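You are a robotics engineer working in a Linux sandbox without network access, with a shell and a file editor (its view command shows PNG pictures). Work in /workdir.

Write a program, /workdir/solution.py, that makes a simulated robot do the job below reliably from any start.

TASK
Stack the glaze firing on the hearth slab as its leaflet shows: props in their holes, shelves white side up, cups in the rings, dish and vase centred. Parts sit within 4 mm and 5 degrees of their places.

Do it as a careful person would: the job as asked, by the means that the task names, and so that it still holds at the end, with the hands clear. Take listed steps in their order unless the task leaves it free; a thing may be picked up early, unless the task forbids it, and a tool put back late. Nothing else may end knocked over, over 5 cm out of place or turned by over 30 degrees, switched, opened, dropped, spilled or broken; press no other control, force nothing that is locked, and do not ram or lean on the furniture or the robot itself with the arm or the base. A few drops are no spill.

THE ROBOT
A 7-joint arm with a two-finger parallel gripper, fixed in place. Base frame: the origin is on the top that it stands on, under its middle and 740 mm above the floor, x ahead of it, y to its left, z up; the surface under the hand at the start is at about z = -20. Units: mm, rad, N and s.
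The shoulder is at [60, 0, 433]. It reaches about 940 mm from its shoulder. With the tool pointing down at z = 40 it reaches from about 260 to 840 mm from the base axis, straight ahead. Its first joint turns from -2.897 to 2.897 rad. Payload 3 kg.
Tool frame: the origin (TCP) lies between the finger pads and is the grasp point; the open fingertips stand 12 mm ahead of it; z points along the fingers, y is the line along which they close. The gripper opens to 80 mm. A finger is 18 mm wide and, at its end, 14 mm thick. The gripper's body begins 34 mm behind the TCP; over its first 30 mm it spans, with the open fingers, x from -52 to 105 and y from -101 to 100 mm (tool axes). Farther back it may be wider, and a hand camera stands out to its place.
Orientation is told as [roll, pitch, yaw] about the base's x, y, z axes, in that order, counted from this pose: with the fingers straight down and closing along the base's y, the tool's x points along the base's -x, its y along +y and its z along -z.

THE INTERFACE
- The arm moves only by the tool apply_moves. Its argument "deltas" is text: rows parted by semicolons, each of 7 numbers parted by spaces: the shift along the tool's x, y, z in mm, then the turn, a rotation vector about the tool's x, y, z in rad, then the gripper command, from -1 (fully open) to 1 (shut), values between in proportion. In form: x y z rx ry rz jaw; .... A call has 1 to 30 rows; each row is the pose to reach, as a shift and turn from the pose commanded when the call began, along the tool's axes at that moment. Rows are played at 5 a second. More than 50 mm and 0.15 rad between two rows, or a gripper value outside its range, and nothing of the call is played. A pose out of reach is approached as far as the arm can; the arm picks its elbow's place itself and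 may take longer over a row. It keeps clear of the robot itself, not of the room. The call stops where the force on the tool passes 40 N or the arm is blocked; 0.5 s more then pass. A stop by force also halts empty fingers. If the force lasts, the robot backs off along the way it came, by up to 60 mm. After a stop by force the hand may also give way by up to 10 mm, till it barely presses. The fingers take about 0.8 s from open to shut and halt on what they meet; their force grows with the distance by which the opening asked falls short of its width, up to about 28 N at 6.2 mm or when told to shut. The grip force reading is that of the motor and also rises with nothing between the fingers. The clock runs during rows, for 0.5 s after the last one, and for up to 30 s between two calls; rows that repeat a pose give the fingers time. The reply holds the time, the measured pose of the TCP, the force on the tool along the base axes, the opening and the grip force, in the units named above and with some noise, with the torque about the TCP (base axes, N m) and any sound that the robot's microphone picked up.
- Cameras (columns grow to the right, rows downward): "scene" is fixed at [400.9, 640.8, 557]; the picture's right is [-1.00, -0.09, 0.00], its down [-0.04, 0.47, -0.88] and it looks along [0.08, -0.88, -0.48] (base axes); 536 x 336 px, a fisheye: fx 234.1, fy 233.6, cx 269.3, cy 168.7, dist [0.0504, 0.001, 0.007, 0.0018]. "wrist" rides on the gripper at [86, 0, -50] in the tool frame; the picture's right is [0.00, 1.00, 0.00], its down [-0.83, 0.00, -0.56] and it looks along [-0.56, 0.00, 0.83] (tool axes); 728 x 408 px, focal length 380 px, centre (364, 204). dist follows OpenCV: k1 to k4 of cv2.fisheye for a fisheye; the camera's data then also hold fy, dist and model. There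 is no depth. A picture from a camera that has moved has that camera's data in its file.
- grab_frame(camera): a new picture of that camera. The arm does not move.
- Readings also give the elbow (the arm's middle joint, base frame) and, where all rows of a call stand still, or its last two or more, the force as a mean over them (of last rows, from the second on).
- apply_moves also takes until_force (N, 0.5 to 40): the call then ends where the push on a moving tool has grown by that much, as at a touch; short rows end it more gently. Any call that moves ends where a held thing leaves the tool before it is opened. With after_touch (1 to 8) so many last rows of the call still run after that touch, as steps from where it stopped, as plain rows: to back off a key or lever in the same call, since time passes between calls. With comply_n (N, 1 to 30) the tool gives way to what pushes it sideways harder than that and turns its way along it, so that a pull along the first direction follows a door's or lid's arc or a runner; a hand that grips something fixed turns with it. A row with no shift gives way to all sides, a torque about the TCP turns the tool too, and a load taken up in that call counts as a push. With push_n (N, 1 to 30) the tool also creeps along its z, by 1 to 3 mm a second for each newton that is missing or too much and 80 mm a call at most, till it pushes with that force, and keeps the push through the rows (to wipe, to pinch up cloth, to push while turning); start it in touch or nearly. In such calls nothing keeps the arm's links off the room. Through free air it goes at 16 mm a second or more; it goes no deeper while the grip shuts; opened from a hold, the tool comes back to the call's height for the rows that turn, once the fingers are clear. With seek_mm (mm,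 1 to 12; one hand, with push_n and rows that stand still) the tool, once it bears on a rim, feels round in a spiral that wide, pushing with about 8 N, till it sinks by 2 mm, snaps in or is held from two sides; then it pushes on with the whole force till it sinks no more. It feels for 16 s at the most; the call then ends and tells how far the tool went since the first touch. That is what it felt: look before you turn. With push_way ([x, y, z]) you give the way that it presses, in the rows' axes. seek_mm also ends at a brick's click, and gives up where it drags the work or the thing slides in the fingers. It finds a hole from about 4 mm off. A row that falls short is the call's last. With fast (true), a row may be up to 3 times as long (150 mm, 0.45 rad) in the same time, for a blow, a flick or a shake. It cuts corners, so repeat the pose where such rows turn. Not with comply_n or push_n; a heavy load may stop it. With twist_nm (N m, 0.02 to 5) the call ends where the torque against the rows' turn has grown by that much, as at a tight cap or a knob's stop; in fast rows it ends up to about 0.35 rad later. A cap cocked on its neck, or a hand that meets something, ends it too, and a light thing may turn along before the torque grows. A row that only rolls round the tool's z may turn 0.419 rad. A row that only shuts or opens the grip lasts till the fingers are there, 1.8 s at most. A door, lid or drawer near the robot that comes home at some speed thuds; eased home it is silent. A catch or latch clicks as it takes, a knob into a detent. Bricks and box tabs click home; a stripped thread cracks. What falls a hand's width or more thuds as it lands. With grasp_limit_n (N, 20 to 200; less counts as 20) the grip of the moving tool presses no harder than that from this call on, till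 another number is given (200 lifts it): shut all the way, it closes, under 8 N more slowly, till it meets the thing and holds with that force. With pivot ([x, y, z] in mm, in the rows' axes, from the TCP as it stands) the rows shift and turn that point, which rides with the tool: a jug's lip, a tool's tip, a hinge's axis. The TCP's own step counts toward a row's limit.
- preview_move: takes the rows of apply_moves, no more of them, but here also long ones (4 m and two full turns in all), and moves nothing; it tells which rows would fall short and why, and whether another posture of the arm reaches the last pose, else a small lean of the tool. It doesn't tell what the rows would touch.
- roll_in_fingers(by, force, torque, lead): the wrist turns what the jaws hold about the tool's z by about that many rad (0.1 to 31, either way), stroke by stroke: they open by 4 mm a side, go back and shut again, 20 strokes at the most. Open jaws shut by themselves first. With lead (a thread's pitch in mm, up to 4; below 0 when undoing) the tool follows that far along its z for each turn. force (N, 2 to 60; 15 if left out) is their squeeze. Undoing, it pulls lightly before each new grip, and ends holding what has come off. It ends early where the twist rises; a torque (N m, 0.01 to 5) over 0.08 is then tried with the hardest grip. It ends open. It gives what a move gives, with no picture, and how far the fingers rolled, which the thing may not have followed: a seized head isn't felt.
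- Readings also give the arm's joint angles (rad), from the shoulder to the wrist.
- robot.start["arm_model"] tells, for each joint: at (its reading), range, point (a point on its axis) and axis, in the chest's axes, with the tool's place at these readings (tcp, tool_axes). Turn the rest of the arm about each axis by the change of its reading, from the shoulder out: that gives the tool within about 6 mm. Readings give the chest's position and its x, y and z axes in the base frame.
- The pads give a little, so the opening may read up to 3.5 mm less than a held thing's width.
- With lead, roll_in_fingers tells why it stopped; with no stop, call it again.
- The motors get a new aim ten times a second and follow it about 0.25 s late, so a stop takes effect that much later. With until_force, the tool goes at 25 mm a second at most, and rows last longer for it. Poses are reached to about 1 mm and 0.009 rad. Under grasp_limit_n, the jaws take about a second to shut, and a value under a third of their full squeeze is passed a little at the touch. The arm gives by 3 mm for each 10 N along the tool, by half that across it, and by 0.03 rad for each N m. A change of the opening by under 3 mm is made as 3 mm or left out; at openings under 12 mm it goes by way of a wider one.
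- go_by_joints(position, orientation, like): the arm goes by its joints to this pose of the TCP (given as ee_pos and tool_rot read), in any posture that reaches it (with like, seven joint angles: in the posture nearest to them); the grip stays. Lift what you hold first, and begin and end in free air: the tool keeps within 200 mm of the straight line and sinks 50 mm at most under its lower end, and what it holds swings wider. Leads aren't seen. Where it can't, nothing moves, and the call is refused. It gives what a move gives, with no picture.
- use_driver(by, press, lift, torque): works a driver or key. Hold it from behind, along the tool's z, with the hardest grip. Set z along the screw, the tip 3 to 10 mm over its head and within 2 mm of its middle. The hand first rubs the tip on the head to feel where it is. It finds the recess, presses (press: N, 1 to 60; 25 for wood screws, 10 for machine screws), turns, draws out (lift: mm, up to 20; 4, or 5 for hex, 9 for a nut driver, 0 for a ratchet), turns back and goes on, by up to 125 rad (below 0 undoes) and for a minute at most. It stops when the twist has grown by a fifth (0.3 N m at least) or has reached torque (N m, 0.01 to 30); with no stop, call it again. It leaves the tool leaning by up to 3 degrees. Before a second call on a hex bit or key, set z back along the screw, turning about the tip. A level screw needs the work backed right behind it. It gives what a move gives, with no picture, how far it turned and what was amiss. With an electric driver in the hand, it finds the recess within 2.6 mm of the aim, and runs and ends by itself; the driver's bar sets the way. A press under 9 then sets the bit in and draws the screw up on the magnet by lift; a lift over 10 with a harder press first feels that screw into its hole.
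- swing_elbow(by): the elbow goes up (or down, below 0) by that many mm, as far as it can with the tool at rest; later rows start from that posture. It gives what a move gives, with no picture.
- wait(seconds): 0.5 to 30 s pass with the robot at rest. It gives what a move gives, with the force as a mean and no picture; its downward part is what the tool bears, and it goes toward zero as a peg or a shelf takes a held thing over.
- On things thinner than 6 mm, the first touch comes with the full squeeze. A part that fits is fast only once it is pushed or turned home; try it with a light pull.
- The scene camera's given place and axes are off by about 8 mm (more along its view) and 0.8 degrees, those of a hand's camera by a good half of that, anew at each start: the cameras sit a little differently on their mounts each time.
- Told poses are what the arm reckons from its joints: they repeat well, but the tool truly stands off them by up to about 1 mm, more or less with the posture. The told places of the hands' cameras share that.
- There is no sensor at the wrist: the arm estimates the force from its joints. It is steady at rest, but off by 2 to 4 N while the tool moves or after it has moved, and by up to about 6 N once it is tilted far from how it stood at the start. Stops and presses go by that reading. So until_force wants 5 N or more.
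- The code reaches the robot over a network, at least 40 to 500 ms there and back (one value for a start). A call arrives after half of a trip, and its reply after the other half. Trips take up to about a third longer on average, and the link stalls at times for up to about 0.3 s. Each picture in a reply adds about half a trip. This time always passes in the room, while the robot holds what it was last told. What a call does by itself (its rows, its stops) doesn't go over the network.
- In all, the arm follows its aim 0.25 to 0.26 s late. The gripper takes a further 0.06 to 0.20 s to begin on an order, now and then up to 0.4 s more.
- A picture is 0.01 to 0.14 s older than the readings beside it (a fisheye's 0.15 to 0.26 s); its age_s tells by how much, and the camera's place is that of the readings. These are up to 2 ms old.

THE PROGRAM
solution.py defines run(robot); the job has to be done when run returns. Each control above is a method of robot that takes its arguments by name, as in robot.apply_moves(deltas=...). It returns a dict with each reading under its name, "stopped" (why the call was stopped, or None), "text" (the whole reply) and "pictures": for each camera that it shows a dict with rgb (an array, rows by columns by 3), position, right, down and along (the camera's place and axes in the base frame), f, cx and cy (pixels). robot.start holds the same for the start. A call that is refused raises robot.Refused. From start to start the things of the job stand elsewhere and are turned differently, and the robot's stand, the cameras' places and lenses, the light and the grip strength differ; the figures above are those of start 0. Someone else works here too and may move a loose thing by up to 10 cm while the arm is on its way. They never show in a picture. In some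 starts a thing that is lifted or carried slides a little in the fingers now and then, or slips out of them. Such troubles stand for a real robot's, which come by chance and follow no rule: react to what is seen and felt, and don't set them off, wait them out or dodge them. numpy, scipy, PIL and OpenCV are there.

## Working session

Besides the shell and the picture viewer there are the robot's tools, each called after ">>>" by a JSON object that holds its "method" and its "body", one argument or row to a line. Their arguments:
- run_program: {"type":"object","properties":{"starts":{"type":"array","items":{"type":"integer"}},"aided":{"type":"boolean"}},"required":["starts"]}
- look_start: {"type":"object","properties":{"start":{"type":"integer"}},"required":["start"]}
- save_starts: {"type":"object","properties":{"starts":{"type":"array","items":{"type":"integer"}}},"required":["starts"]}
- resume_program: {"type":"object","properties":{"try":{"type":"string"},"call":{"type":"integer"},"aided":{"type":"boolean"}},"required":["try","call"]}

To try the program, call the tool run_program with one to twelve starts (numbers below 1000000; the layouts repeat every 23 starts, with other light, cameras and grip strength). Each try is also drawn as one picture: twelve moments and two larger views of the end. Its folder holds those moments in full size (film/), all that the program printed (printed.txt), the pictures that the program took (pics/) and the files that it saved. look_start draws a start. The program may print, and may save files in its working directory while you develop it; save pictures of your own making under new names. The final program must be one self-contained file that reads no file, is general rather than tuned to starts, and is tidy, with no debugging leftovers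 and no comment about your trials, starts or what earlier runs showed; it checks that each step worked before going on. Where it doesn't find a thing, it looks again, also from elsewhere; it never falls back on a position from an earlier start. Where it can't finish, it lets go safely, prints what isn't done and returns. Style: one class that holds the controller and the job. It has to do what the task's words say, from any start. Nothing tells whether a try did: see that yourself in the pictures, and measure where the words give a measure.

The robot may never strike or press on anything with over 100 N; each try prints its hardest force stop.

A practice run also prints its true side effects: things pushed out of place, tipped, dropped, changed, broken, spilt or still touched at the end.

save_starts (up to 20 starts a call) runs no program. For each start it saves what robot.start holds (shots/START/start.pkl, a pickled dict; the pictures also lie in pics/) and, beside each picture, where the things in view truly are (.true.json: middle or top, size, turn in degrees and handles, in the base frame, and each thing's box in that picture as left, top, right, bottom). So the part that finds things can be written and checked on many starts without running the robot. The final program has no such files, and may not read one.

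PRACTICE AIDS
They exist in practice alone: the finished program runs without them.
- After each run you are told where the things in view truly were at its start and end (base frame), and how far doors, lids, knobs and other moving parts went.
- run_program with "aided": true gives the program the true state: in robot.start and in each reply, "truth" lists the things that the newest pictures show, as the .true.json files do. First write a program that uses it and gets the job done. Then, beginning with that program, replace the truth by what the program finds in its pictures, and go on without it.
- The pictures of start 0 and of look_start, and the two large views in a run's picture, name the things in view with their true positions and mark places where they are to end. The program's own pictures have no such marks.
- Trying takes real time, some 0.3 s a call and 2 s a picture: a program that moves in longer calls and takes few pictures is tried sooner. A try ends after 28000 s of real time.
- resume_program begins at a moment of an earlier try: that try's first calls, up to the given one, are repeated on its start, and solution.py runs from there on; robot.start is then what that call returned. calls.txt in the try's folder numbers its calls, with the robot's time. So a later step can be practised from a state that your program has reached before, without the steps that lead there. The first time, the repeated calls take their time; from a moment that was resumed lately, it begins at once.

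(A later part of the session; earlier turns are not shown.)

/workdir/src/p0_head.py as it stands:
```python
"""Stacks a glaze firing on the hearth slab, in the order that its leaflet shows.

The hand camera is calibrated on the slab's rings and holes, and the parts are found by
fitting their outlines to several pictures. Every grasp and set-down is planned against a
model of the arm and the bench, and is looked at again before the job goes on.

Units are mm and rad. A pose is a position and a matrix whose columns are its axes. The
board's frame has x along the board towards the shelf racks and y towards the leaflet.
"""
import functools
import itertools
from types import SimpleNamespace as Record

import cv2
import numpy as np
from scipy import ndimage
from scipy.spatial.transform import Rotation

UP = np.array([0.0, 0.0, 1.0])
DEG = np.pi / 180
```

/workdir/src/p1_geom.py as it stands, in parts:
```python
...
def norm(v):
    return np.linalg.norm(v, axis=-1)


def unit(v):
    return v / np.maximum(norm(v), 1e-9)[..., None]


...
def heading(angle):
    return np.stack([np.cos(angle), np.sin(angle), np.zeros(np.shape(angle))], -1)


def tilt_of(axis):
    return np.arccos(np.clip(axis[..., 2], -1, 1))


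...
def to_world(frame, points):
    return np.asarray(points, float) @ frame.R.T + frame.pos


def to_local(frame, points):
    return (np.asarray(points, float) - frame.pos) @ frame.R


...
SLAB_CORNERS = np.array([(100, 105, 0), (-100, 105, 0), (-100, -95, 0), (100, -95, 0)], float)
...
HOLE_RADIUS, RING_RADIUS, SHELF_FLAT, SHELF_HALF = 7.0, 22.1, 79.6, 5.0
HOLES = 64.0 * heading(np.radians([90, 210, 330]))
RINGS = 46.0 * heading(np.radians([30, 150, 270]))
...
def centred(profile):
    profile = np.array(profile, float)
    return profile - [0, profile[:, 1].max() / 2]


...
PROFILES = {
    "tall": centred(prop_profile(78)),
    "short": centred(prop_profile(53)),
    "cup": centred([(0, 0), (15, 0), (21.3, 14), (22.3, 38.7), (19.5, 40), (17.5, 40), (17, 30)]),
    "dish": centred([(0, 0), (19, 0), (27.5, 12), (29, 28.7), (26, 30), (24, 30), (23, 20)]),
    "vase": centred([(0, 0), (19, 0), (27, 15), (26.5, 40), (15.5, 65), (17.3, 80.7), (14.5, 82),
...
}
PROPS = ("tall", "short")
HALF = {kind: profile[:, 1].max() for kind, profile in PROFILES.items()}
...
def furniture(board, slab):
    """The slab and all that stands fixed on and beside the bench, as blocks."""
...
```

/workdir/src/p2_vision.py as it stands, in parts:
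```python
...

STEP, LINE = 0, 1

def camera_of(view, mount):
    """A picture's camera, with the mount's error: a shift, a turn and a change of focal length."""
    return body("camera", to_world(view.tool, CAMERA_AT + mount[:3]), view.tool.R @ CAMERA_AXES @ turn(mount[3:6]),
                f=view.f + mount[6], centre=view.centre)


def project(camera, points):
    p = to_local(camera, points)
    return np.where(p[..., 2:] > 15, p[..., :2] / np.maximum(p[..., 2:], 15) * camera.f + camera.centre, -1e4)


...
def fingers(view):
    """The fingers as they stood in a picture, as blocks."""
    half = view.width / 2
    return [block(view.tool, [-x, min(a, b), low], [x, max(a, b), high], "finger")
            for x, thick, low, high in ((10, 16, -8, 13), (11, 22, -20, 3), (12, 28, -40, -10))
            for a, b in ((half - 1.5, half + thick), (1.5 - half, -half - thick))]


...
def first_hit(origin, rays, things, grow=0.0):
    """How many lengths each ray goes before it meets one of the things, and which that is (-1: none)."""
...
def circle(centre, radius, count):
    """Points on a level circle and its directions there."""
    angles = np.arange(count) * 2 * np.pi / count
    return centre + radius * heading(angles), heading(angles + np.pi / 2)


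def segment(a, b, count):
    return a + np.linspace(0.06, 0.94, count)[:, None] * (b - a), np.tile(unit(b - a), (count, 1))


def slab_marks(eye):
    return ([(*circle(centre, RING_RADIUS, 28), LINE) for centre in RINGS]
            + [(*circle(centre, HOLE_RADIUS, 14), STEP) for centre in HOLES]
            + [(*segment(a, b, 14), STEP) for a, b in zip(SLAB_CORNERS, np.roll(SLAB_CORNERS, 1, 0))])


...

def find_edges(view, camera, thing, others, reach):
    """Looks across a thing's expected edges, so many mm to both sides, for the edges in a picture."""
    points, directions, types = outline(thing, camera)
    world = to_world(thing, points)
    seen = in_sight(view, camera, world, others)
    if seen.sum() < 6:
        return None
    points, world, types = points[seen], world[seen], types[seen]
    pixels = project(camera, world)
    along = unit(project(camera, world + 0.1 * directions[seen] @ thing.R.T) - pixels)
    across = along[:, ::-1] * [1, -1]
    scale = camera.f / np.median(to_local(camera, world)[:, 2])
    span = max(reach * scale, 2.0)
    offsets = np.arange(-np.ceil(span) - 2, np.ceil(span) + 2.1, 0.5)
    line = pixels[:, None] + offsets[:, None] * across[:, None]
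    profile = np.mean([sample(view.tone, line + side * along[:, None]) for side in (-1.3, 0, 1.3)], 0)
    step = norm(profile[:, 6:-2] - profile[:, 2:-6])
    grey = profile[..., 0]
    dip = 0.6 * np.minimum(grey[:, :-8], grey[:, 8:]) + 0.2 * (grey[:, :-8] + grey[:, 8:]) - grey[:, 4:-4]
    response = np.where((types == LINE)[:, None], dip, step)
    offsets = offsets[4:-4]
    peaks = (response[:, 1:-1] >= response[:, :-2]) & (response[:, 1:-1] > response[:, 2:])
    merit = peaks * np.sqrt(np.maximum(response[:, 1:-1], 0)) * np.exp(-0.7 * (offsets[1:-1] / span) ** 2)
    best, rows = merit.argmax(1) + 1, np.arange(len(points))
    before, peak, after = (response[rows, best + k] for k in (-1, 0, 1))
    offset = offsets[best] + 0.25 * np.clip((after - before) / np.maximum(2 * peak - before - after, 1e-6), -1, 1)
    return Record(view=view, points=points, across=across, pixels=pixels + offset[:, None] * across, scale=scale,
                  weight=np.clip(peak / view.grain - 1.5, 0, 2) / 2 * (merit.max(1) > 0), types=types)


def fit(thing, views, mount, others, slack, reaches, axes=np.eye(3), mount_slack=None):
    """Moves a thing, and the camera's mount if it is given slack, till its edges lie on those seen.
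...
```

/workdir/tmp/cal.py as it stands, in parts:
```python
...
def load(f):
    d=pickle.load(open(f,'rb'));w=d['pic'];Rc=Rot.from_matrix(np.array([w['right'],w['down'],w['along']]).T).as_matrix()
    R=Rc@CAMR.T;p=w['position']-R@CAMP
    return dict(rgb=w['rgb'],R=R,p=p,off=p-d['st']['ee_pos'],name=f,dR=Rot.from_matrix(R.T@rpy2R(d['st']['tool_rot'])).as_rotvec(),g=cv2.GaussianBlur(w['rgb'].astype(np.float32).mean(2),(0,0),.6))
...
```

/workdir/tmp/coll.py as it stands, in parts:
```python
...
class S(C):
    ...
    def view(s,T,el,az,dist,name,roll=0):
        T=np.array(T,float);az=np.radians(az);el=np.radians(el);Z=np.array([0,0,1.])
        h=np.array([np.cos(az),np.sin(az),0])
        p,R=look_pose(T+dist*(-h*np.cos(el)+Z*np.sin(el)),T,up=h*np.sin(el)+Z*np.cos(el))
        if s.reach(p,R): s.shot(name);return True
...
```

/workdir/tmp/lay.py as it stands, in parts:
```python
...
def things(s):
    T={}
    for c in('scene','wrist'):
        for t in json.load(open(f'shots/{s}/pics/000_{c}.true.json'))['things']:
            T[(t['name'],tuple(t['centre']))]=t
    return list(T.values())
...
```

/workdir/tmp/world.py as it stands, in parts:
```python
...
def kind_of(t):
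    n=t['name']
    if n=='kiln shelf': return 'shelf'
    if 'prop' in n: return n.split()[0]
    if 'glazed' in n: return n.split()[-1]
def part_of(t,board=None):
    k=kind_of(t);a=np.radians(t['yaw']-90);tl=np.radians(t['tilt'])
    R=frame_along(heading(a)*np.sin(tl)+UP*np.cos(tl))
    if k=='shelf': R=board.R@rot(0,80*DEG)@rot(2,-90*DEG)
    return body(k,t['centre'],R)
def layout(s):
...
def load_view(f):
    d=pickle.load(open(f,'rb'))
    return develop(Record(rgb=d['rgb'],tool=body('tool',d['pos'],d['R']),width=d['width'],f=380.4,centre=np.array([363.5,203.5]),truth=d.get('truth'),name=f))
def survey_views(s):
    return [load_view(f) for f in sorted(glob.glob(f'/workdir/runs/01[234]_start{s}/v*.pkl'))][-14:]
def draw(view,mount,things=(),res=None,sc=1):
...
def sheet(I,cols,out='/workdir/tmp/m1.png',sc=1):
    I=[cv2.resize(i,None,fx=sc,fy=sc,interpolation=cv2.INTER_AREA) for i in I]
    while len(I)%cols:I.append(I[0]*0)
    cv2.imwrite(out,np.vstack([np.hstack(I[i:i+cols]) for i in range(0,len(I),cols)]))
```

View /workdir/tmp/m1.png

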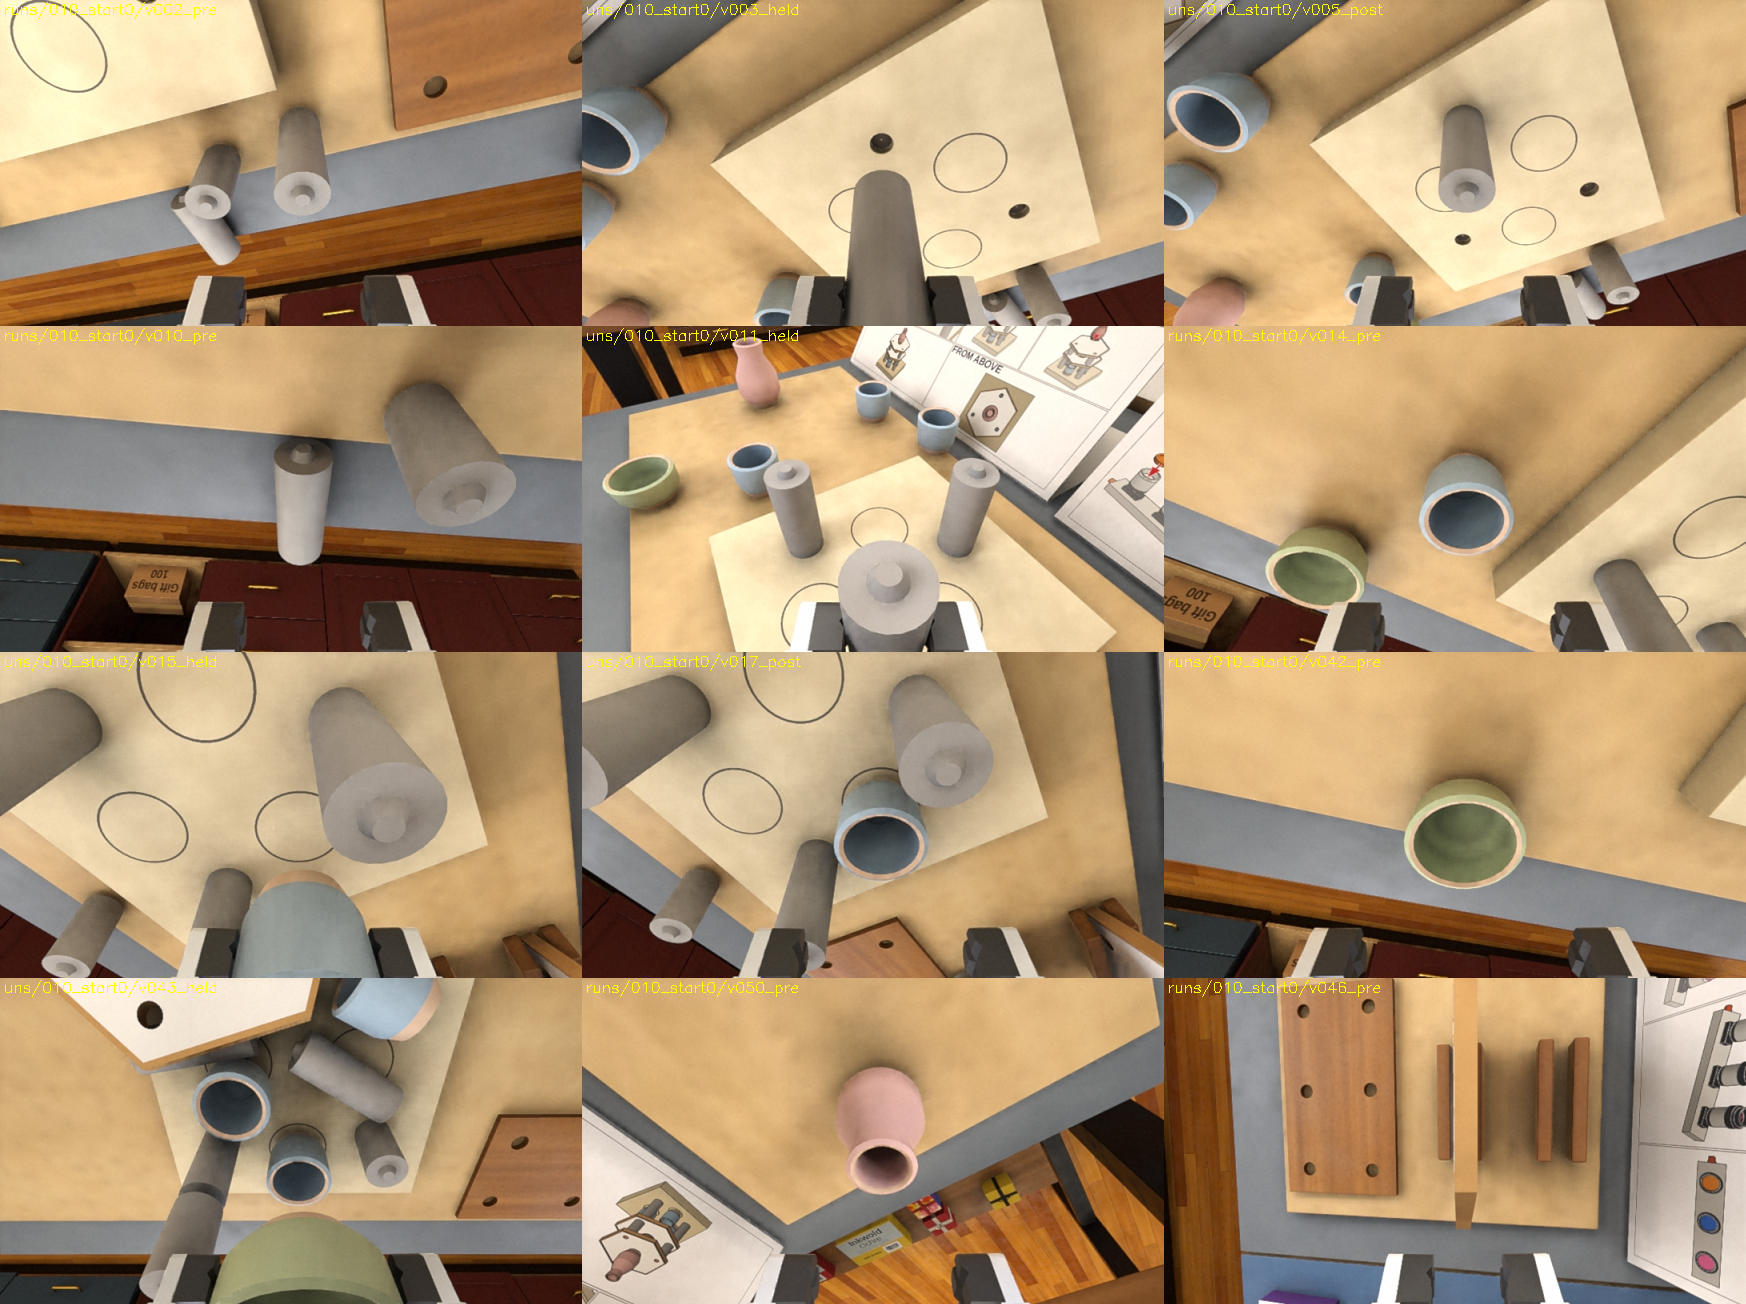

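```bash
cd /workdir; python3 - <<'EOF'
p='/workdir/src/p2_vision.py';s=open(p).read()
a=s.index('def slab_marks');b=s.index('def find_edges')
s=s[:a]+'''def slab_marks():
    return ([(*circle(centre, RING_RADIUS, 28), LINE) for centre in RINGS]
            + [(*circle(centre, HOLE_RADIUS, 14), STEP) for centre in HOLES]
            + [(*segment(a, b, 14), STEP) for a, b in zip(SLAB_CORNERS, np.roll(SLAB_CORNERS, 1, 0))])


def shelf_marks(eye):
    marks = []
    for angle in np.arange(6) * 60 * DEG:
        a, b = SHELF_FLAT / 0.866 * heading(angle + np.array([-30, 30]) * DEG)
        faces_eye, next_faces_eye = heading(angle + np.array([0, 60]) * DEG) @ eye > SHELF_FLAT
        for face in (SHELF_HALF * UP, -SHELF_HALF * UP):
            if faces_eye or (eye - face) @ face > 0:
                marks.append((*segment(a + face, b + face, 12), STEP))
        if faces_eye or next_faces_eye:
            marks.append((*segment(b - 3.5 * UP, b + 3.5 * UP, 4), STEP))
    if abs(eye[2]) > 0.25 * norm(eye):
        marks += [(*circle(hole + np.sign(eye[2]) * SHELF_HALF * UP, HOLE_RADIUS, 12), STEP) for hole in HOLES]
    return marks


@functools.lru_cache(None)
def section(kind):
    """A round part's cross-section, less a thin skin, at four cells a mm."""
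    half = np.vstack([PROFILES[kind], [0, PROFILES[kind][-1, 1]]])
    corners = (np.vstack([half, half[::-1] * [-1, 1]]) + 50) * 4
    return cv2.erode(cv2.fillPoly(np.zeros((400, 400), np.uint8), [corners.round().astype(np.int32)], 1), np.ones((3, 3)))


def inside(kind, points):
    cells = np.clip((np.stack([points[..., 2], norm(points[..., :2])]) + 50) * 4 + 0.5, 0, 399).astype(int)
    return section(kind)[cells[0], cells[1]] > 0


def round_marks(kind, eye):
    """The contour of a round part as seen from a point, and its rims."""
    profile, bearing, away = PROFILES[kind], np.arctan2(eye[1], eye[0]), max(np.hypot(*eye[:2]), 1e-3)
    normals = unit(np.diff(profile, axis=0))[:, ::-1] * [1, -1]
    swing = normals[:, 0] * away
    bias = normals[:, 1] * (eye[2] - profile[:-1, 1]) - normals[:, 0] * profile[:-1, 0]
    marks = []
    for j in np.flatnonzero(np.abs(bias) < np.abs(swing)):
        count = int(norm(profile[j + 1] - profile[j]) / 3.2)
        for angle in bearing + np.array([1, -1]) * np.arccos(-bias[j] / swing[j]):
            marks.append(segment(*(profile[j:j + 2, :1] * heading(angle) + profile[j:j + 2, 1:] * UP), count))
    for j in range(1, len(profile) - 1):
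        points, directions = circle(profile[j, 1] * UP, profile[j, 0], int(profile[j, 0] * 2.2))
        front = np.cos(np.arctan2(points[:, 1], points[:, 0]) - bearing)[:, None] * swing[j - 1:j + 1] > -bias[j - 1:j + 1]
        keep = front.any(1) if j in RIMS[kind] else front[:, 0] != front[:, 1]
        marks.append((points[keep], directions[keep]))
    points, directions = (np.vstack(column) for column in zip(*marks))
    steps = unit(eye - points)[:, None] * np.arange(1.5, 80, 1.5)[:, None]
    shown = ~inside(kind, points[:, None] + steps).any(1)
    inner = inside(kind, points[:, None] - steps).any(1)
    return [(points[shown & ~inner], directions[shown & ~inner], STEP), (points[shown & inner], directions[shown & inner], RIM)]


def outline(thing, camera):
    """The edges that a camera should see of a thing: points and directions in its axes, and their types."""
    eye = to_local(thing, camera.pos)
    marks = {"slab": slab_marks, "shelf": lambda: shelf_marks(eye)}.get(thing.kind, lambda: round_marks(thing.kind, eye))()
    points, directions, types = zip(*marks)
    return np.vstack(points), np.vstack(directions), np.repeat(types, [len(p) for p in points])


'''+s[b:]
s=s.replace("STEP, LINE = 0, 1","STEP, LINE, RIM = 0, 1, 2")
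s=s.replace("np.clip(peak / view.grain - 1.5, 0, 2) / 2","np.clip(peak / view.grain - 2.5, 0, 2.5) / 2.5")
open(p,'w').write(s)
p='/workdir/src/p1_geom.py';s=open(p).read()
s=s.replace('PROPS = ("tall", "short")','RIMS = {"tall": (3, 4), "short": (3, 4), "cup": (5,), "dish": (5,), "vase": (7,)}\nPROPS = ("tall", "short")')
open(p,'w').write(s)
EOF
cat > tmp/t12.py <<'EOF'
from world import *
M=pickle.load(open('tmp/mounts.pkl','rb'))
D={k:[] for k in PROFILES};crops=[]
def gather(V,m,P,F):
  for p in P:
    if p.kind=='shelf':continue
    up=tilt_of(p.R[:,2])<.01
    r=fit(p,V,m,F+[o for o in P if o is not p],(2,2,.5,.002,.002,.001) if up else (2,2,2,.03,.03,.03),(2.5,1.5,1.5))
    for e in r.edges:
        c=camera_of(e.view,m);W=to_world(r.thing,e.points);d=((e.pixels-project(c,W))*e.across).sum(1)
        rad=unit(e.points*[1,1,0])@r.thing.R.T
        jr=((project(c,W+.1*rad)-project(c,W))*e.across).sum(1)*10;jh=((project(c,W+.1*r.thing.R[:,2])-project(c,W))*e.across).sum(1)*10
        D[p.kind].append(np.c_[norm(e.points[:,:2]),e.points[:,2],jr,jh,d,e.weight,e.types])
for s in(0,1,3,5,7,8,11,12,14,17,19,20):
    b,sl,P=layout(s);V=survey_views(s)
    if s==0:V+=[load_view(f) for f in sorted(glob.glob('runs/010_start0/v*pre.pkl'))[:1]]
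    gather(V,M[s][0],P,furniture(b,sl))
for k in('tall','short','cup','dish','vase'):
    A=np.vstack(D[k]);A=A[A[:,5]>.8];print(k)
    pr=PROFILES[k]
    for j,(r,h) in enumerate(pr[1:-1],1):
        for name,sel in(('v',np.hypot(A[:,0]-r,A[:,1]-h)<.01),):
            B=A[sel]
            if len(B)>20:
                w=np.ones(len(B))
                for i in range(6):
                    x=np.linalg.solve(B[:,2:4].T@(B[:,2:4]*w[:,None])+np.eye(2)*3,B[:,2:4].T@(w*B[:,4]));w=1/(1+((B[:,4]-B[:,2:4]@x)/.6)**2)
                print('  vertex',j,(r,h+HALF[k]),len(B),x,'w%.2f'%w.mean())
        r2,h2=pr[j+1]
        for lo,hi in((.02,.35),(.35,.65),(.65,.98)):
            if h2>h+3:
                B=A[(A[:,1]>h+lo*(h2-h))&(A[:,1]<h+hi*(h2-h))&(np.abs(A[:,2])>.5)]
                if len(B)>20:print('     side h%.0f n%d dr %.2f'%(B[:,1].mean()+HALF[k],len(B),np.median(B[:,4]/B[:,2])))
EOF
python3 tmp/t12.py | sed 's/np.float64//g'
```

```text
tall
  vertex 1 ((3.5), (0.0)) 89 [-0.16 -0.03] w0.77
     side h0 n58 dr -0.31
  vertex 3 ((13.5), (4.0)) 4149 [-0.12 -0.21] w0.82
     side h17 n3967 dr -0.06
     side h39 n3688 dr -0.05
     side h60 n3353 dr -0.02
  vertex 4 ((13.5), (74.0)) 5788 [0.04 0.06] w0.81
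  vertex 5 ((6.0), (74.0)) 134 [-0.03 -0.04] w0.67
     side h74 n234 dr -0.17
  vertex 6 ((3.5), (78.0)) 201 [-0.26  0.1 ] w0.74
short
  vertex 1 ((3.5), (0.0)) 175 [-0.09  0.07] w0.72
     side h0 n109 dr -0.27
  vertex 2 ((6.0), (4.0)) 33 [-0.07 -0.12] w0.58
  vertex 3 ((13.5), (4.0)) 3806 [-0.13 -0.21] w0.80
     side h13 n2509 dr -0.06
     side h26 n2022 dr -0.08
     side h40 n2420 dr -0.09
  vertex 4 ((13.5), (49.0)) 5901 [0.04 0.03] w0.80
  vertex 5 ((6.0), (49.0)) 146 [-0.49  0.48] w0.66
     side h49 n237 dr -0.20
  vertex 6 ((3.5), (53.0)) 270 [-0.15 -0.05] w0.72
cup
  vertex 1 ((15.0), (0.0)) 1389 [ 0.18 -0.76] w0.59
     side h1 n291 dr 0.32
     side h7 n598 dr 0.39
     side h13 n294 dr 0.24
  vertex 2 ((21.3), (14.0)) 1832 [-0.16 -0.58] w0.85
     side h17 n755 dr -0.07
     side h26 n1096 dr -0.13
     side h35 n811 dr -0.00
  vertex 3 ((22.3), (38.7)) 4033 [0.3  0.97] w0.75
  vertex 4 ((19.5), (40.0)) 114 [-0.46 -0.03] w0.59
  vertex 5 ((17.5), (40.0)) 6189 [-0.01  0.01] w0.84
dish
  vertex 1 ((19.0), (0.0)) 344 [-0.99 -0.53] w0.67
     side h1 n71 dr -0.62
     side h6 n142 dr -0.50
     side h11 n73 dr -0.53
  vertex 2 ((27.5), (12.0)) 983 [-0.39  0.37] w0.78
     side h15 n190 dr -0.42
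     side h20 n111 dr -0.52
     side h26 n241 dr -0.26
  vertex 3 ((29.0), (28.7)) 1914 [-0.15  0.81] w0.79
  vertex 5 ((24.0), (30.0)) 2754 [ 0.16 -0.52] w0.80
vase
  vertex 1 ((19.0), (0.0)) 427 [-0.77 -0.42] w0.69
     side h3 n149 dr -0.73
     side h8 n70 dr -0.93
     side h12 n130 dr -1.05
  vertex 2 ((27.0), (15.0)) 716 [-0.07  2.56] w0.71
     side h18 n173 dr 0.18
     side h28 n245 dr 0.17
     side h37 n158 dr 0.04
  vertex 3 ((26.5), (40.0)) 496 [-0.08  0.45] w0.87
     side h45 n159 dr 0.33
     side h52 n98 dr 0.18
     side h59 n58 dr 0.08
  vertex 4 ((15.5), (65.0)) 25 [-0.14  0.03] w0.55
     side h66 n46 dr -0.27
     side h73 n123 dr -0.18
     side h79 n78 dr -0.03
  vertex 5 ((17.3), (80.7)) 639 [0.08 0.29] w0.83
  vertex 7 ((13.0), (82.0)) 727 [-0.47 -0.8 ] w0.68
```

```bash
cd /workdir; python3 - <<'EOF'
p='/workdir/src/p1_geom.py';s=open(p).read()
a=s.index('    "cup": centred');b=s.index('}\nRIMS')
s=s[:a]+'''    "cup": centred([(0, 0), (15.4, 0), (21.2, 14), (22.3, 38.7), (19.5, 40), (17.5, 40), (17, 30)]),
    "dish": centred([(0, 0), (18.3, 0), (27.0, 12), (28.7, 28.7), (26, 30), (24, 30), (23, 20)]),
    "vase": centred([(0, 0), (18.4, 0), (27.1, 17.5), (26.6, 40.5), (15.3, 65.5), (17.3, 80.7), (14.5, 82),
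                     (12.5, 82), (12, 72)]),
'''+s[b:]
open(p,'w').write(s)
EOF
cat > tmp/t13.py <<'EOF'
from world import *
M=pickle.load(open('tmp/mounts.pkl','rb'));m=M[0][0];b,sl,P=layout(0);I=[]
print({t['name']:t['size'] for t in things(0)})
for n,k in((14,'cup'),(27,'cup'),(15,'cup'),(42,'dish'),(11,'dish'),(43,'dish'),(50,'vase'),(11,'vase'),(3,'tall')):
    v=load_view(glob.glob('runs/010_start0/v%03d*'%n)[0]);c=camera_of(v,m)
    Q=[part_of(t) for t in v.truth if kind_of(t)==k];p=min(Q,key=lambda p:norm(project(c,p.pos)-[364,250]))
    r=fit(p,[v],m,[],(2,2,1,.002,.002,.001),(2.5,1.5,1));print(k,r.thing.pos-p.pos,r.share,r.count)
    u=project(c,p.pos);h=int(max(HALF[k],29)*1.3*c.f/norm(p.pos-c.pos));sc=max(1,int(round(260/h)))
    im=cv2.copyMakeBorder(draw(v,m,[r.thing],None,sc),900,900,900,900,0);x,y=(u*sc+900).astype(int);I.append(cv2.resize(im[y-h*sc:y+h*sc,x-h*sc:x+h*sc],(520,520)))
sheet(I,3)
EOF
python3 tmp/t13.py
```

```text
{'tall kiln prop': [27.0, 27.0, 78.0], 'glazed sake cup': [44.0, 42.0, 40.0], 'kiln shelf': [159.0, 184.0, 10.0], 'short kiln prop': [27.0, 27.0, 53.0], 'glazed salt dish': [57.0, 54.0, 30.0], 'glazed posy vase': [54.0, 51.0, 82.0], 'shipping label': [60.0, 90.0, 0.0], 'label feeder': [120.0, 118.0, 75.0], 'fern stamp': [44.0, 56.0, 24.0]}
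cup [-0.74 -0.02  1.02] 0.9537037 108
cup [ 0.08  0.12 -0.24] 0.745283 106
cup [-0.35 -0.57 -0.09] 1.0 20
dish [-0.3   0.22  0.65] 0.9444444 126
dish [-0.26  1.78 -0.59] 0.84060323 127
dish [ 0.5   0.56 -0.52] 1.0 41
vase [0.11 0.2  0.7 ] 0.88385975 122
vase [ 0.13  1.11 -0.07] 0.7479675 123
tall [ 0.21  0.22 -0.2 ] 1.0 37
```

View /workdir/tmp/m1.png

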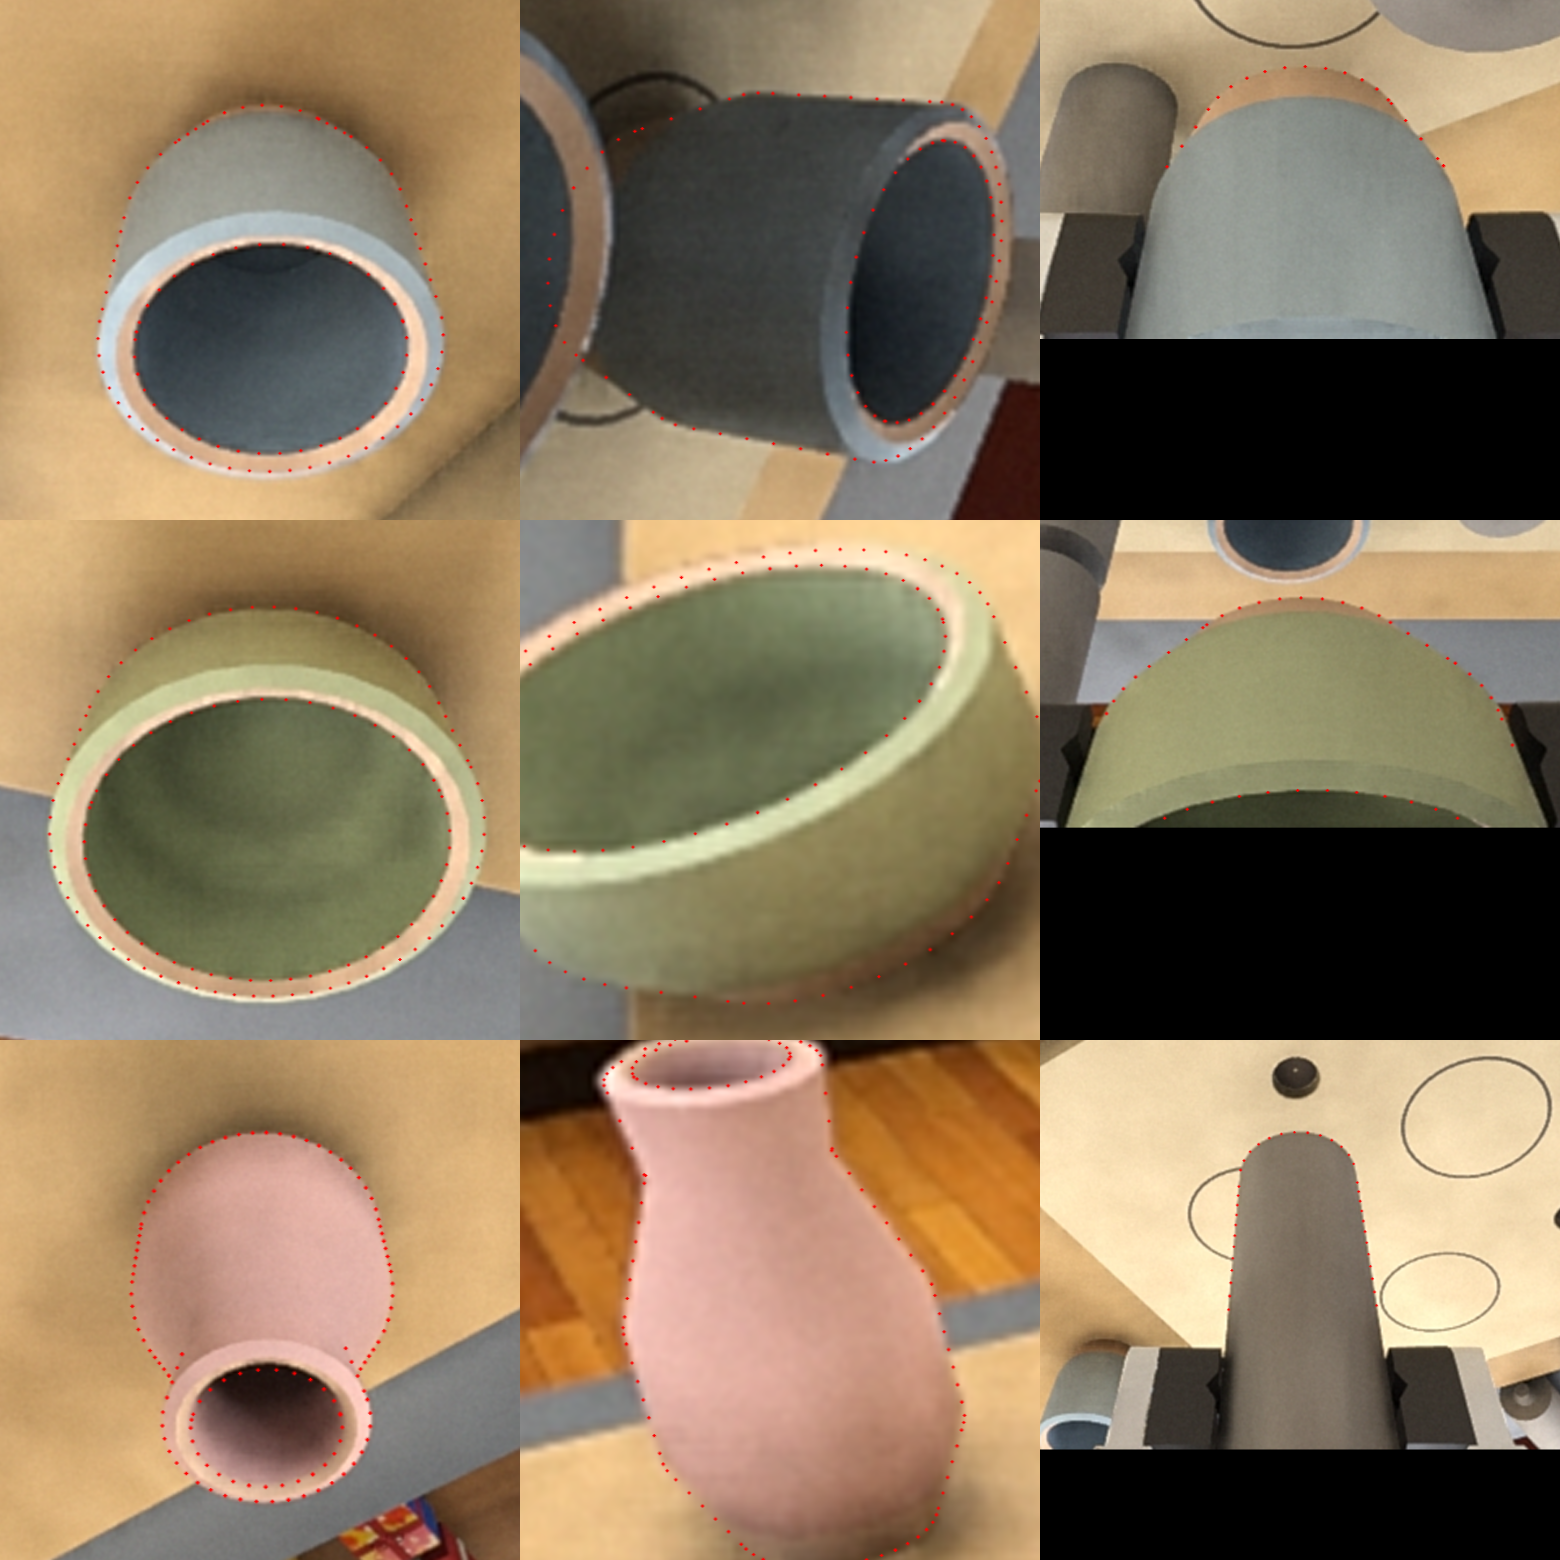

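```bash
cd /workdir; python3 - <<'EOF'
p='/workdir/src/p1_geom.py';s=open(p).read()
a=s.index('    "cup": centred');b=s.index('}\nRIMS')
s=s[:a]+'''    "cup": centred([(0, 0), (15.4, 0), (21.1, 14), (22.2, 40), (18.6, 40), (17.4, 38.8), (17, 30)]),
    "dish": centred([(0, 0), (18.3, 0), (27.0, 12), (28.5, 30), (25.2, 30), (24, 28.8), (23, 20)]),
    "vase": centred([(0, 0), (18.4, 0), (27.1, 17.5), (26.6, 40.5), (15.3, 65.5), (17.3, 82), (13.8, 82),
                     (12.3, 80.8), (11.5, 72)]),
'''+s[b:]
open(p,'w').write(s)
EOF
python3 tmp/t12.py | sed 's/np.float64//g' | sed -n '/cup/,$p'; python3 tmp/t13.py | tail -9
```

```text
cup
  vertex 1 ((15.4), (0.0)) 1498 [-0.07 -1.28] w0.58
     side h1 n309 dr 0.36
     side h7 n614 dr 0.64
     side h13 n300 dr 0.55
  vertex 2 ((21.1), (14.0)) 1670 [ 0.08 -0.93] w0.84
     side h19 n1130 dr 0.11
     side h27 n753 dr 0.03
     side h38 n7100 dr 0.11
  vertex 3 ((22.2), (40.0)) 4114 [ 0.35 -0.71] w0.77
  vertex 4 ((18.6), (40.0)) 398 [0.16 0.4 ] w0.81
  vertex 5 ((17.4), (38.8)) 5846 [0.08 0.42] w0.82
dish
  vertex 1 ((18.3), (0.0)) 320 [-0.5  -0.88] w0.69
     side h1 n73 dr 0.14
     side h6 n140 dr 0.20
     side h11 n72 dr 0.15
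  vertex 2 ((27.0), (12.0)) 1000 [0.07 0.09] w0.79
     side h15 n209 dr 0.06
     side h21 n122 dr 0.03
     side h29 n2903 dr 0.18
  vertex 3 ((28.5), (30.0)) 1880 [ 0.29 -0.59] w0.79
  vertex 4 ((25.2), (30.0)) 183 [-0.01  0.21] w0.83
  vertex 5 ((24.0), (28.8)) 2603 [0.16 0.32] w0.82
vase
  vertex 1 ((18.4), (0.0)) 463 [-0.44 -0.52] w0.72
     side h3 n153 dr -0.19
     side h9 n154 dr -0.28
     side h15 n148 dr -0.44
  vertex 2 ((27.1), (17.5)) 696 [0.01 1.33] w0.82
     side h21 n167 dr 0.16
     side h29 n244 dr 0.03
     side h37 n158 dr -0.07
  vertex 3 ((26.6), (40.5)) 499 [-0.19  0.41] w0.88
     side h45 n159 dr 0.16
     side h53 n98 dr 0.15
     side h59 n59 dr 0.19
  vertex 4 ((15.3), (65.5)) 31 [-0.06  0.04] w0.60
     side h68 n97 dr 0.01
     side h74 n61 dr -0.02
     side h81 n886 dr 0.04
  vertex 5 ((17.3), (82.0)) 640 [ 0.07 -0.67] w0.81
  vertex 7 ((12.3), (80.8)) 714 [0.11 0.53] w0.70
cup [-0.74 -0.01  1.29] 0.853211 109
cup [0.12 0.2  0.51] 0.8224299 107
cup [-0.32 -0.62 -0.04] 1.0 20
dish [-0.18  0.49  0.61] 0.8792755 125
dish [-0.46  1.87  0.32] 0.91248006 128
dish [-0.42 -0.45  0.9 ] 1.0 41
vase [ 0.19 -0.07 -0.41] 0.8800059 124
vase [0.25 0.92 0.14] 0.9212598 127
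tall [ 0.21  0.22 -0.2 ] 1.0 37
```

```bash
cd /workdir; python3 - <<'EOF'
p='/workdir/src/p1_geom.py';s=open(p).read()
a=s.index('    "cup": centred');b=s.index('}\nRIMS')
s=s[:a]+'''    "cup": centred([(0, 0), (15.5, 0), (21.2, 13.3), (22.4, 39.3), (19, 40), (17.5, 39.3), (17, 30)]),
    "dish": centred([(0, 0), (18.3, 0), (27.0, 12), (28.7, 29.4), (25.5, 30), (24.1, 29.2), (23, 20)]),
    "vase": centred([(0, 0), (18.2, 0), (27.1, 18.5), (26.5, 40.7), (15.3, 65.5), (17.4, 81.3), (14, 82),
                     (12.4, 81.3), (11.5, 72)]),
'''+s[b:]
open(p,'w').write(s)
EOF
cat > tmp/t14.py <<'EOF'
from world import *
M=pickle.load(open('tmp/mounts.pkl','rb'));out={}
names=['prop','cup','dish','vase','table','board','slab','holder','rack','shelf','leaflet','none','blue']
for s in range(23):
    b,sl,P=layout(s);V=survey_views(s);m=M[s][0];F=furniture(b,sl);A=[]
    for i,v in enumerate(V[4:]):
        c=camera_of(v,m);y,x=np.mgrid[0:408:2,0:728:2];rays=np.stack([(x-363.5)/c.f,(y-203.5)/c.f,np.ones(x.shape)],-1)@c.R.T
        T=F+P+fingers(v);L,W=first_hit(c.pos,rays,T)
        nm=[t.name if t.kind=='block' else 'prop' if t.kind in PROPS else t.kind for t in T]+['none'];lab=np.array([names.index(n) if n in names else -1 for n in nm])[W]
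        X=to_local(b,c.pos+rays*np.minimum(L,1e4)[...,None]);lab[(lab==4)&(X[...,0]>457)]=12;lab[(lab==4)&(X[...,1]>185)]=-1
        ok=(ndimage.minimum_filter(lab,3)==ndimage.maximum_filter(lab,3))&(lab>=0)
        rgb=cv2.GaussianBlur(v.rgb.astype('f4'),(0,0),1)[::2,::2]
        A.append(np.c_[rgb[ok],lab[ok],np.full(ok.sum(),i)])
    out[s]=np.vstack(A).astype('f4')
pickle.dump(out,open('tmp/cols.pkl','wb'))
EOF
python3 tmp/t14.py; cat > tmp/t15.py <<'EOF'
import pickle,numpy as np,cv2
D=pickle.load(open('tmp/cols.pkl','rb'));I=[]
cols={7:(0,80,160),5:(0,190,230),6:(120,230,230),4:(160,100,0),12:(255,0,120),0:(0,0,0),1:(255,160,0),2:(0,170,0),3:(200,0,255)}
np.set_printoptions(precision=2,suppress=True,linewidth=170)
for s,A in D.items():
    L=np.log(A[:,:3]+2);f=np.c_[L[:,0]-L[:,2],L[:,1]-(L[:,0]+L[:,2])/2]
    im=np.full((260,400,3),255,np.uint8);ref=np.median(f[A[:,3]==6],0)
    for k,c in cols.items():
        B=f[A[:,3]==k];B=B[np.random.permutation(len(B))[:2500]]-ref
        x=np.clip(250+B[:,0]*190,0,399).astype(int);y=np.clip(150-B[:,1]*380,0,259).astype(int);im[y,x]=c
    cv2.putText(im,str(s),(3,15),0,.5,(0,0,0));I.append(im)
    print(s,ref,*[np.median(f[A[:,3]==k],0)-ref for k in(5,4,0,1,2,3)],np.median(A[A[:,3]==6,:3],0).round())
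I.append(im*0);cv2.imwrite('tmp/m1.png',np.vstack([np.hstack(I[i:i+4]) for i in range(0,24,4)]))
EOF
python3 tmp/t15.py
```

```text
0 [0.31 0.05] [0.26 0.03] [-0.32 -0.05] [-0.19 -0.05] [-0.35 -0.04] [-0.01  0.12] [ 0.09 -0.13] [245. 221. 179.]
1 [0.15 0.06] [0.25 0.03] [-0.34 -0.05] [-0.19 -0.05] [-0.38 -0.03] [-0.02  0.12] [ 0.02 -0.13] [209. 205. 180.]
2 [0.25 0.06] [0.27 0.03] [-0.35 -0.05] [-0.2  -0.05] [-0.34 -0.03] [-0.05  0.08] [ 0.07 -0.13] [212. 199. 165.]
3 [0.25 0.08] [0.27 0.03] [-0.35 -0.05] [-0.22 -0.05] [-0.39 -0.04] [-0.02  0.11] [ 0.07 -0.13] [210. 200. 163.]
4 [0.15 0.05] [0.28 0.03] [-0.36 -0.05] [-0.21 -0.05] [-0.37 -0.04] [-0.04  0.11] [ 0.11 -0.13] [187. 181. 161.]
5 [0.24 0.06] [0.28 0.03] [-0.37 -0.05] [-0.23 -0.05] [-0.39 -0.03] [-0.03  0.12] [ 0.11 -0.13] [192. 180. 150.]
6 [0.4  0.06] [0.3  0.04] [-0.35 -0.06] [-0.21 -0.06] [-0.36 -0.04] [-0.01  0.1 ] [ 0.12 -0.13] [192. 166. 128.]
7 [0.16 0.04] [0.25 0.03] [-0.36 -0.05] [-0.21 -0.05] [-0.36 -0.03] [-0.04  0.1 ] [ 0.08 -0.13] [193. 185. 164.]
8 [0.18 0.05] [0.27 0.03] [-0.36 -0.05] [-0.22 -0.06] [-0.35 -0.04] [-0.06  0.1 ] [ 0.05 -0.14] [191. 184. 159.]
9 [0.24 0.06] [0.28 0.03] [-0.35 -0.05] [-0.2  -0.06] [-0.37 -0.04] [-0.03  0.11] [ 0.1  -0.13] [182. 172. 143.]
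10 [0.23 0.06] [0.27 0.03] [-0.36 -0.05] [-0.18 -0.05] [-0.39 -0.04] [-0.06  0.09] [ 0.05 -0.14] [179. 170. 142.]
11 [0.15 0.05] [0.26 0.03] [-0.37 -0.05] [-0.19 -0.05] [-0.37 -0.03] [-0.04  0.12] [ 0.06 -0.14] [167. 163. 143.]
12 [0.3  0.04] [0.27 0.03] [-0.36 -0.05] [-0.22 -0.05] [-0.31 -0.04] [-0.04  0.11] [ 0.07 -0.14] [215. 193. 160.]
13 [0.19 0.04] [0.28 0.03] [-0.34 -0.05] [-0.21 -0.05] [-0.36 -0.04] [-0.02  0.08] [ 0.13 -0.12] [223. 211. 184.]
14 [0.33 0.05] [0.27 0.03] [-0.34 -0.05] [-0.22 -0.06] [-0.35 -0.04] [-0.02  0.1 ] [ 0.08 -0.13] [234. 208. 169.]
15 [0.23 0.05] [0.28 0.03] [-0.37 -0.05] [-0.21 -0.05] [-0.44 -0.04] [-0.04  0.11] [ 0.12 -0.13] [181. 170. 144.]
16 [0.27 0.06] [0.27 0.03] [-0.34 -0.05] [-0.21 -0.05] [-0.37 -0.03] [-0.01  0.11] [ 0.02 -0.14] [217. 203. 167.]
17 [0.28 0.08] [0.28 0.03] [-0.35 -0.05] [-0.22 -0.06] [-0.37 -0.04] [-0.04  0.11] [ 0.03 -0.15] [187. 176. 142.]
18 [0.17 0.06] [0.27 0.03] [-0.37 -0.05] [-0.22 -0.05] [-0.38 -0.03] [-0.03  0.11] [ 0.12 -0.13] [192. 187. 161.]
19 [0.25 0.07] [0.27 0.03] [-0.35 -0.05] [-0.21 -0.05] [-0.41 -0.04] [-0.02  0.12] [ 0.1  -0.13] [214. 203. 167.]
20 [0.21 0.07] [0.27 0.03] [-0.37 -0.05] [-0.22 -0.05] [-0.42 -0.03] [-0.03  0.12] [ 0.03 -0.14] [176. 169. 142.]
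21 [0.24 0.06] [0.28 0.03] [-0.37 -0.05] [-0.22 -0.05] [-0.42 -0.04] [-0.04  0.1 ] [ 0.13 -0.14] [162. 153. 128.]
22 [0.27 0.06] [0.29 0.04] [-0.36 -0.05] [-0.22 -0.06] [-0.34 -0.03] [-0.02  0.11] [ 0.05 -0.14] [180. 167. 137.]
```

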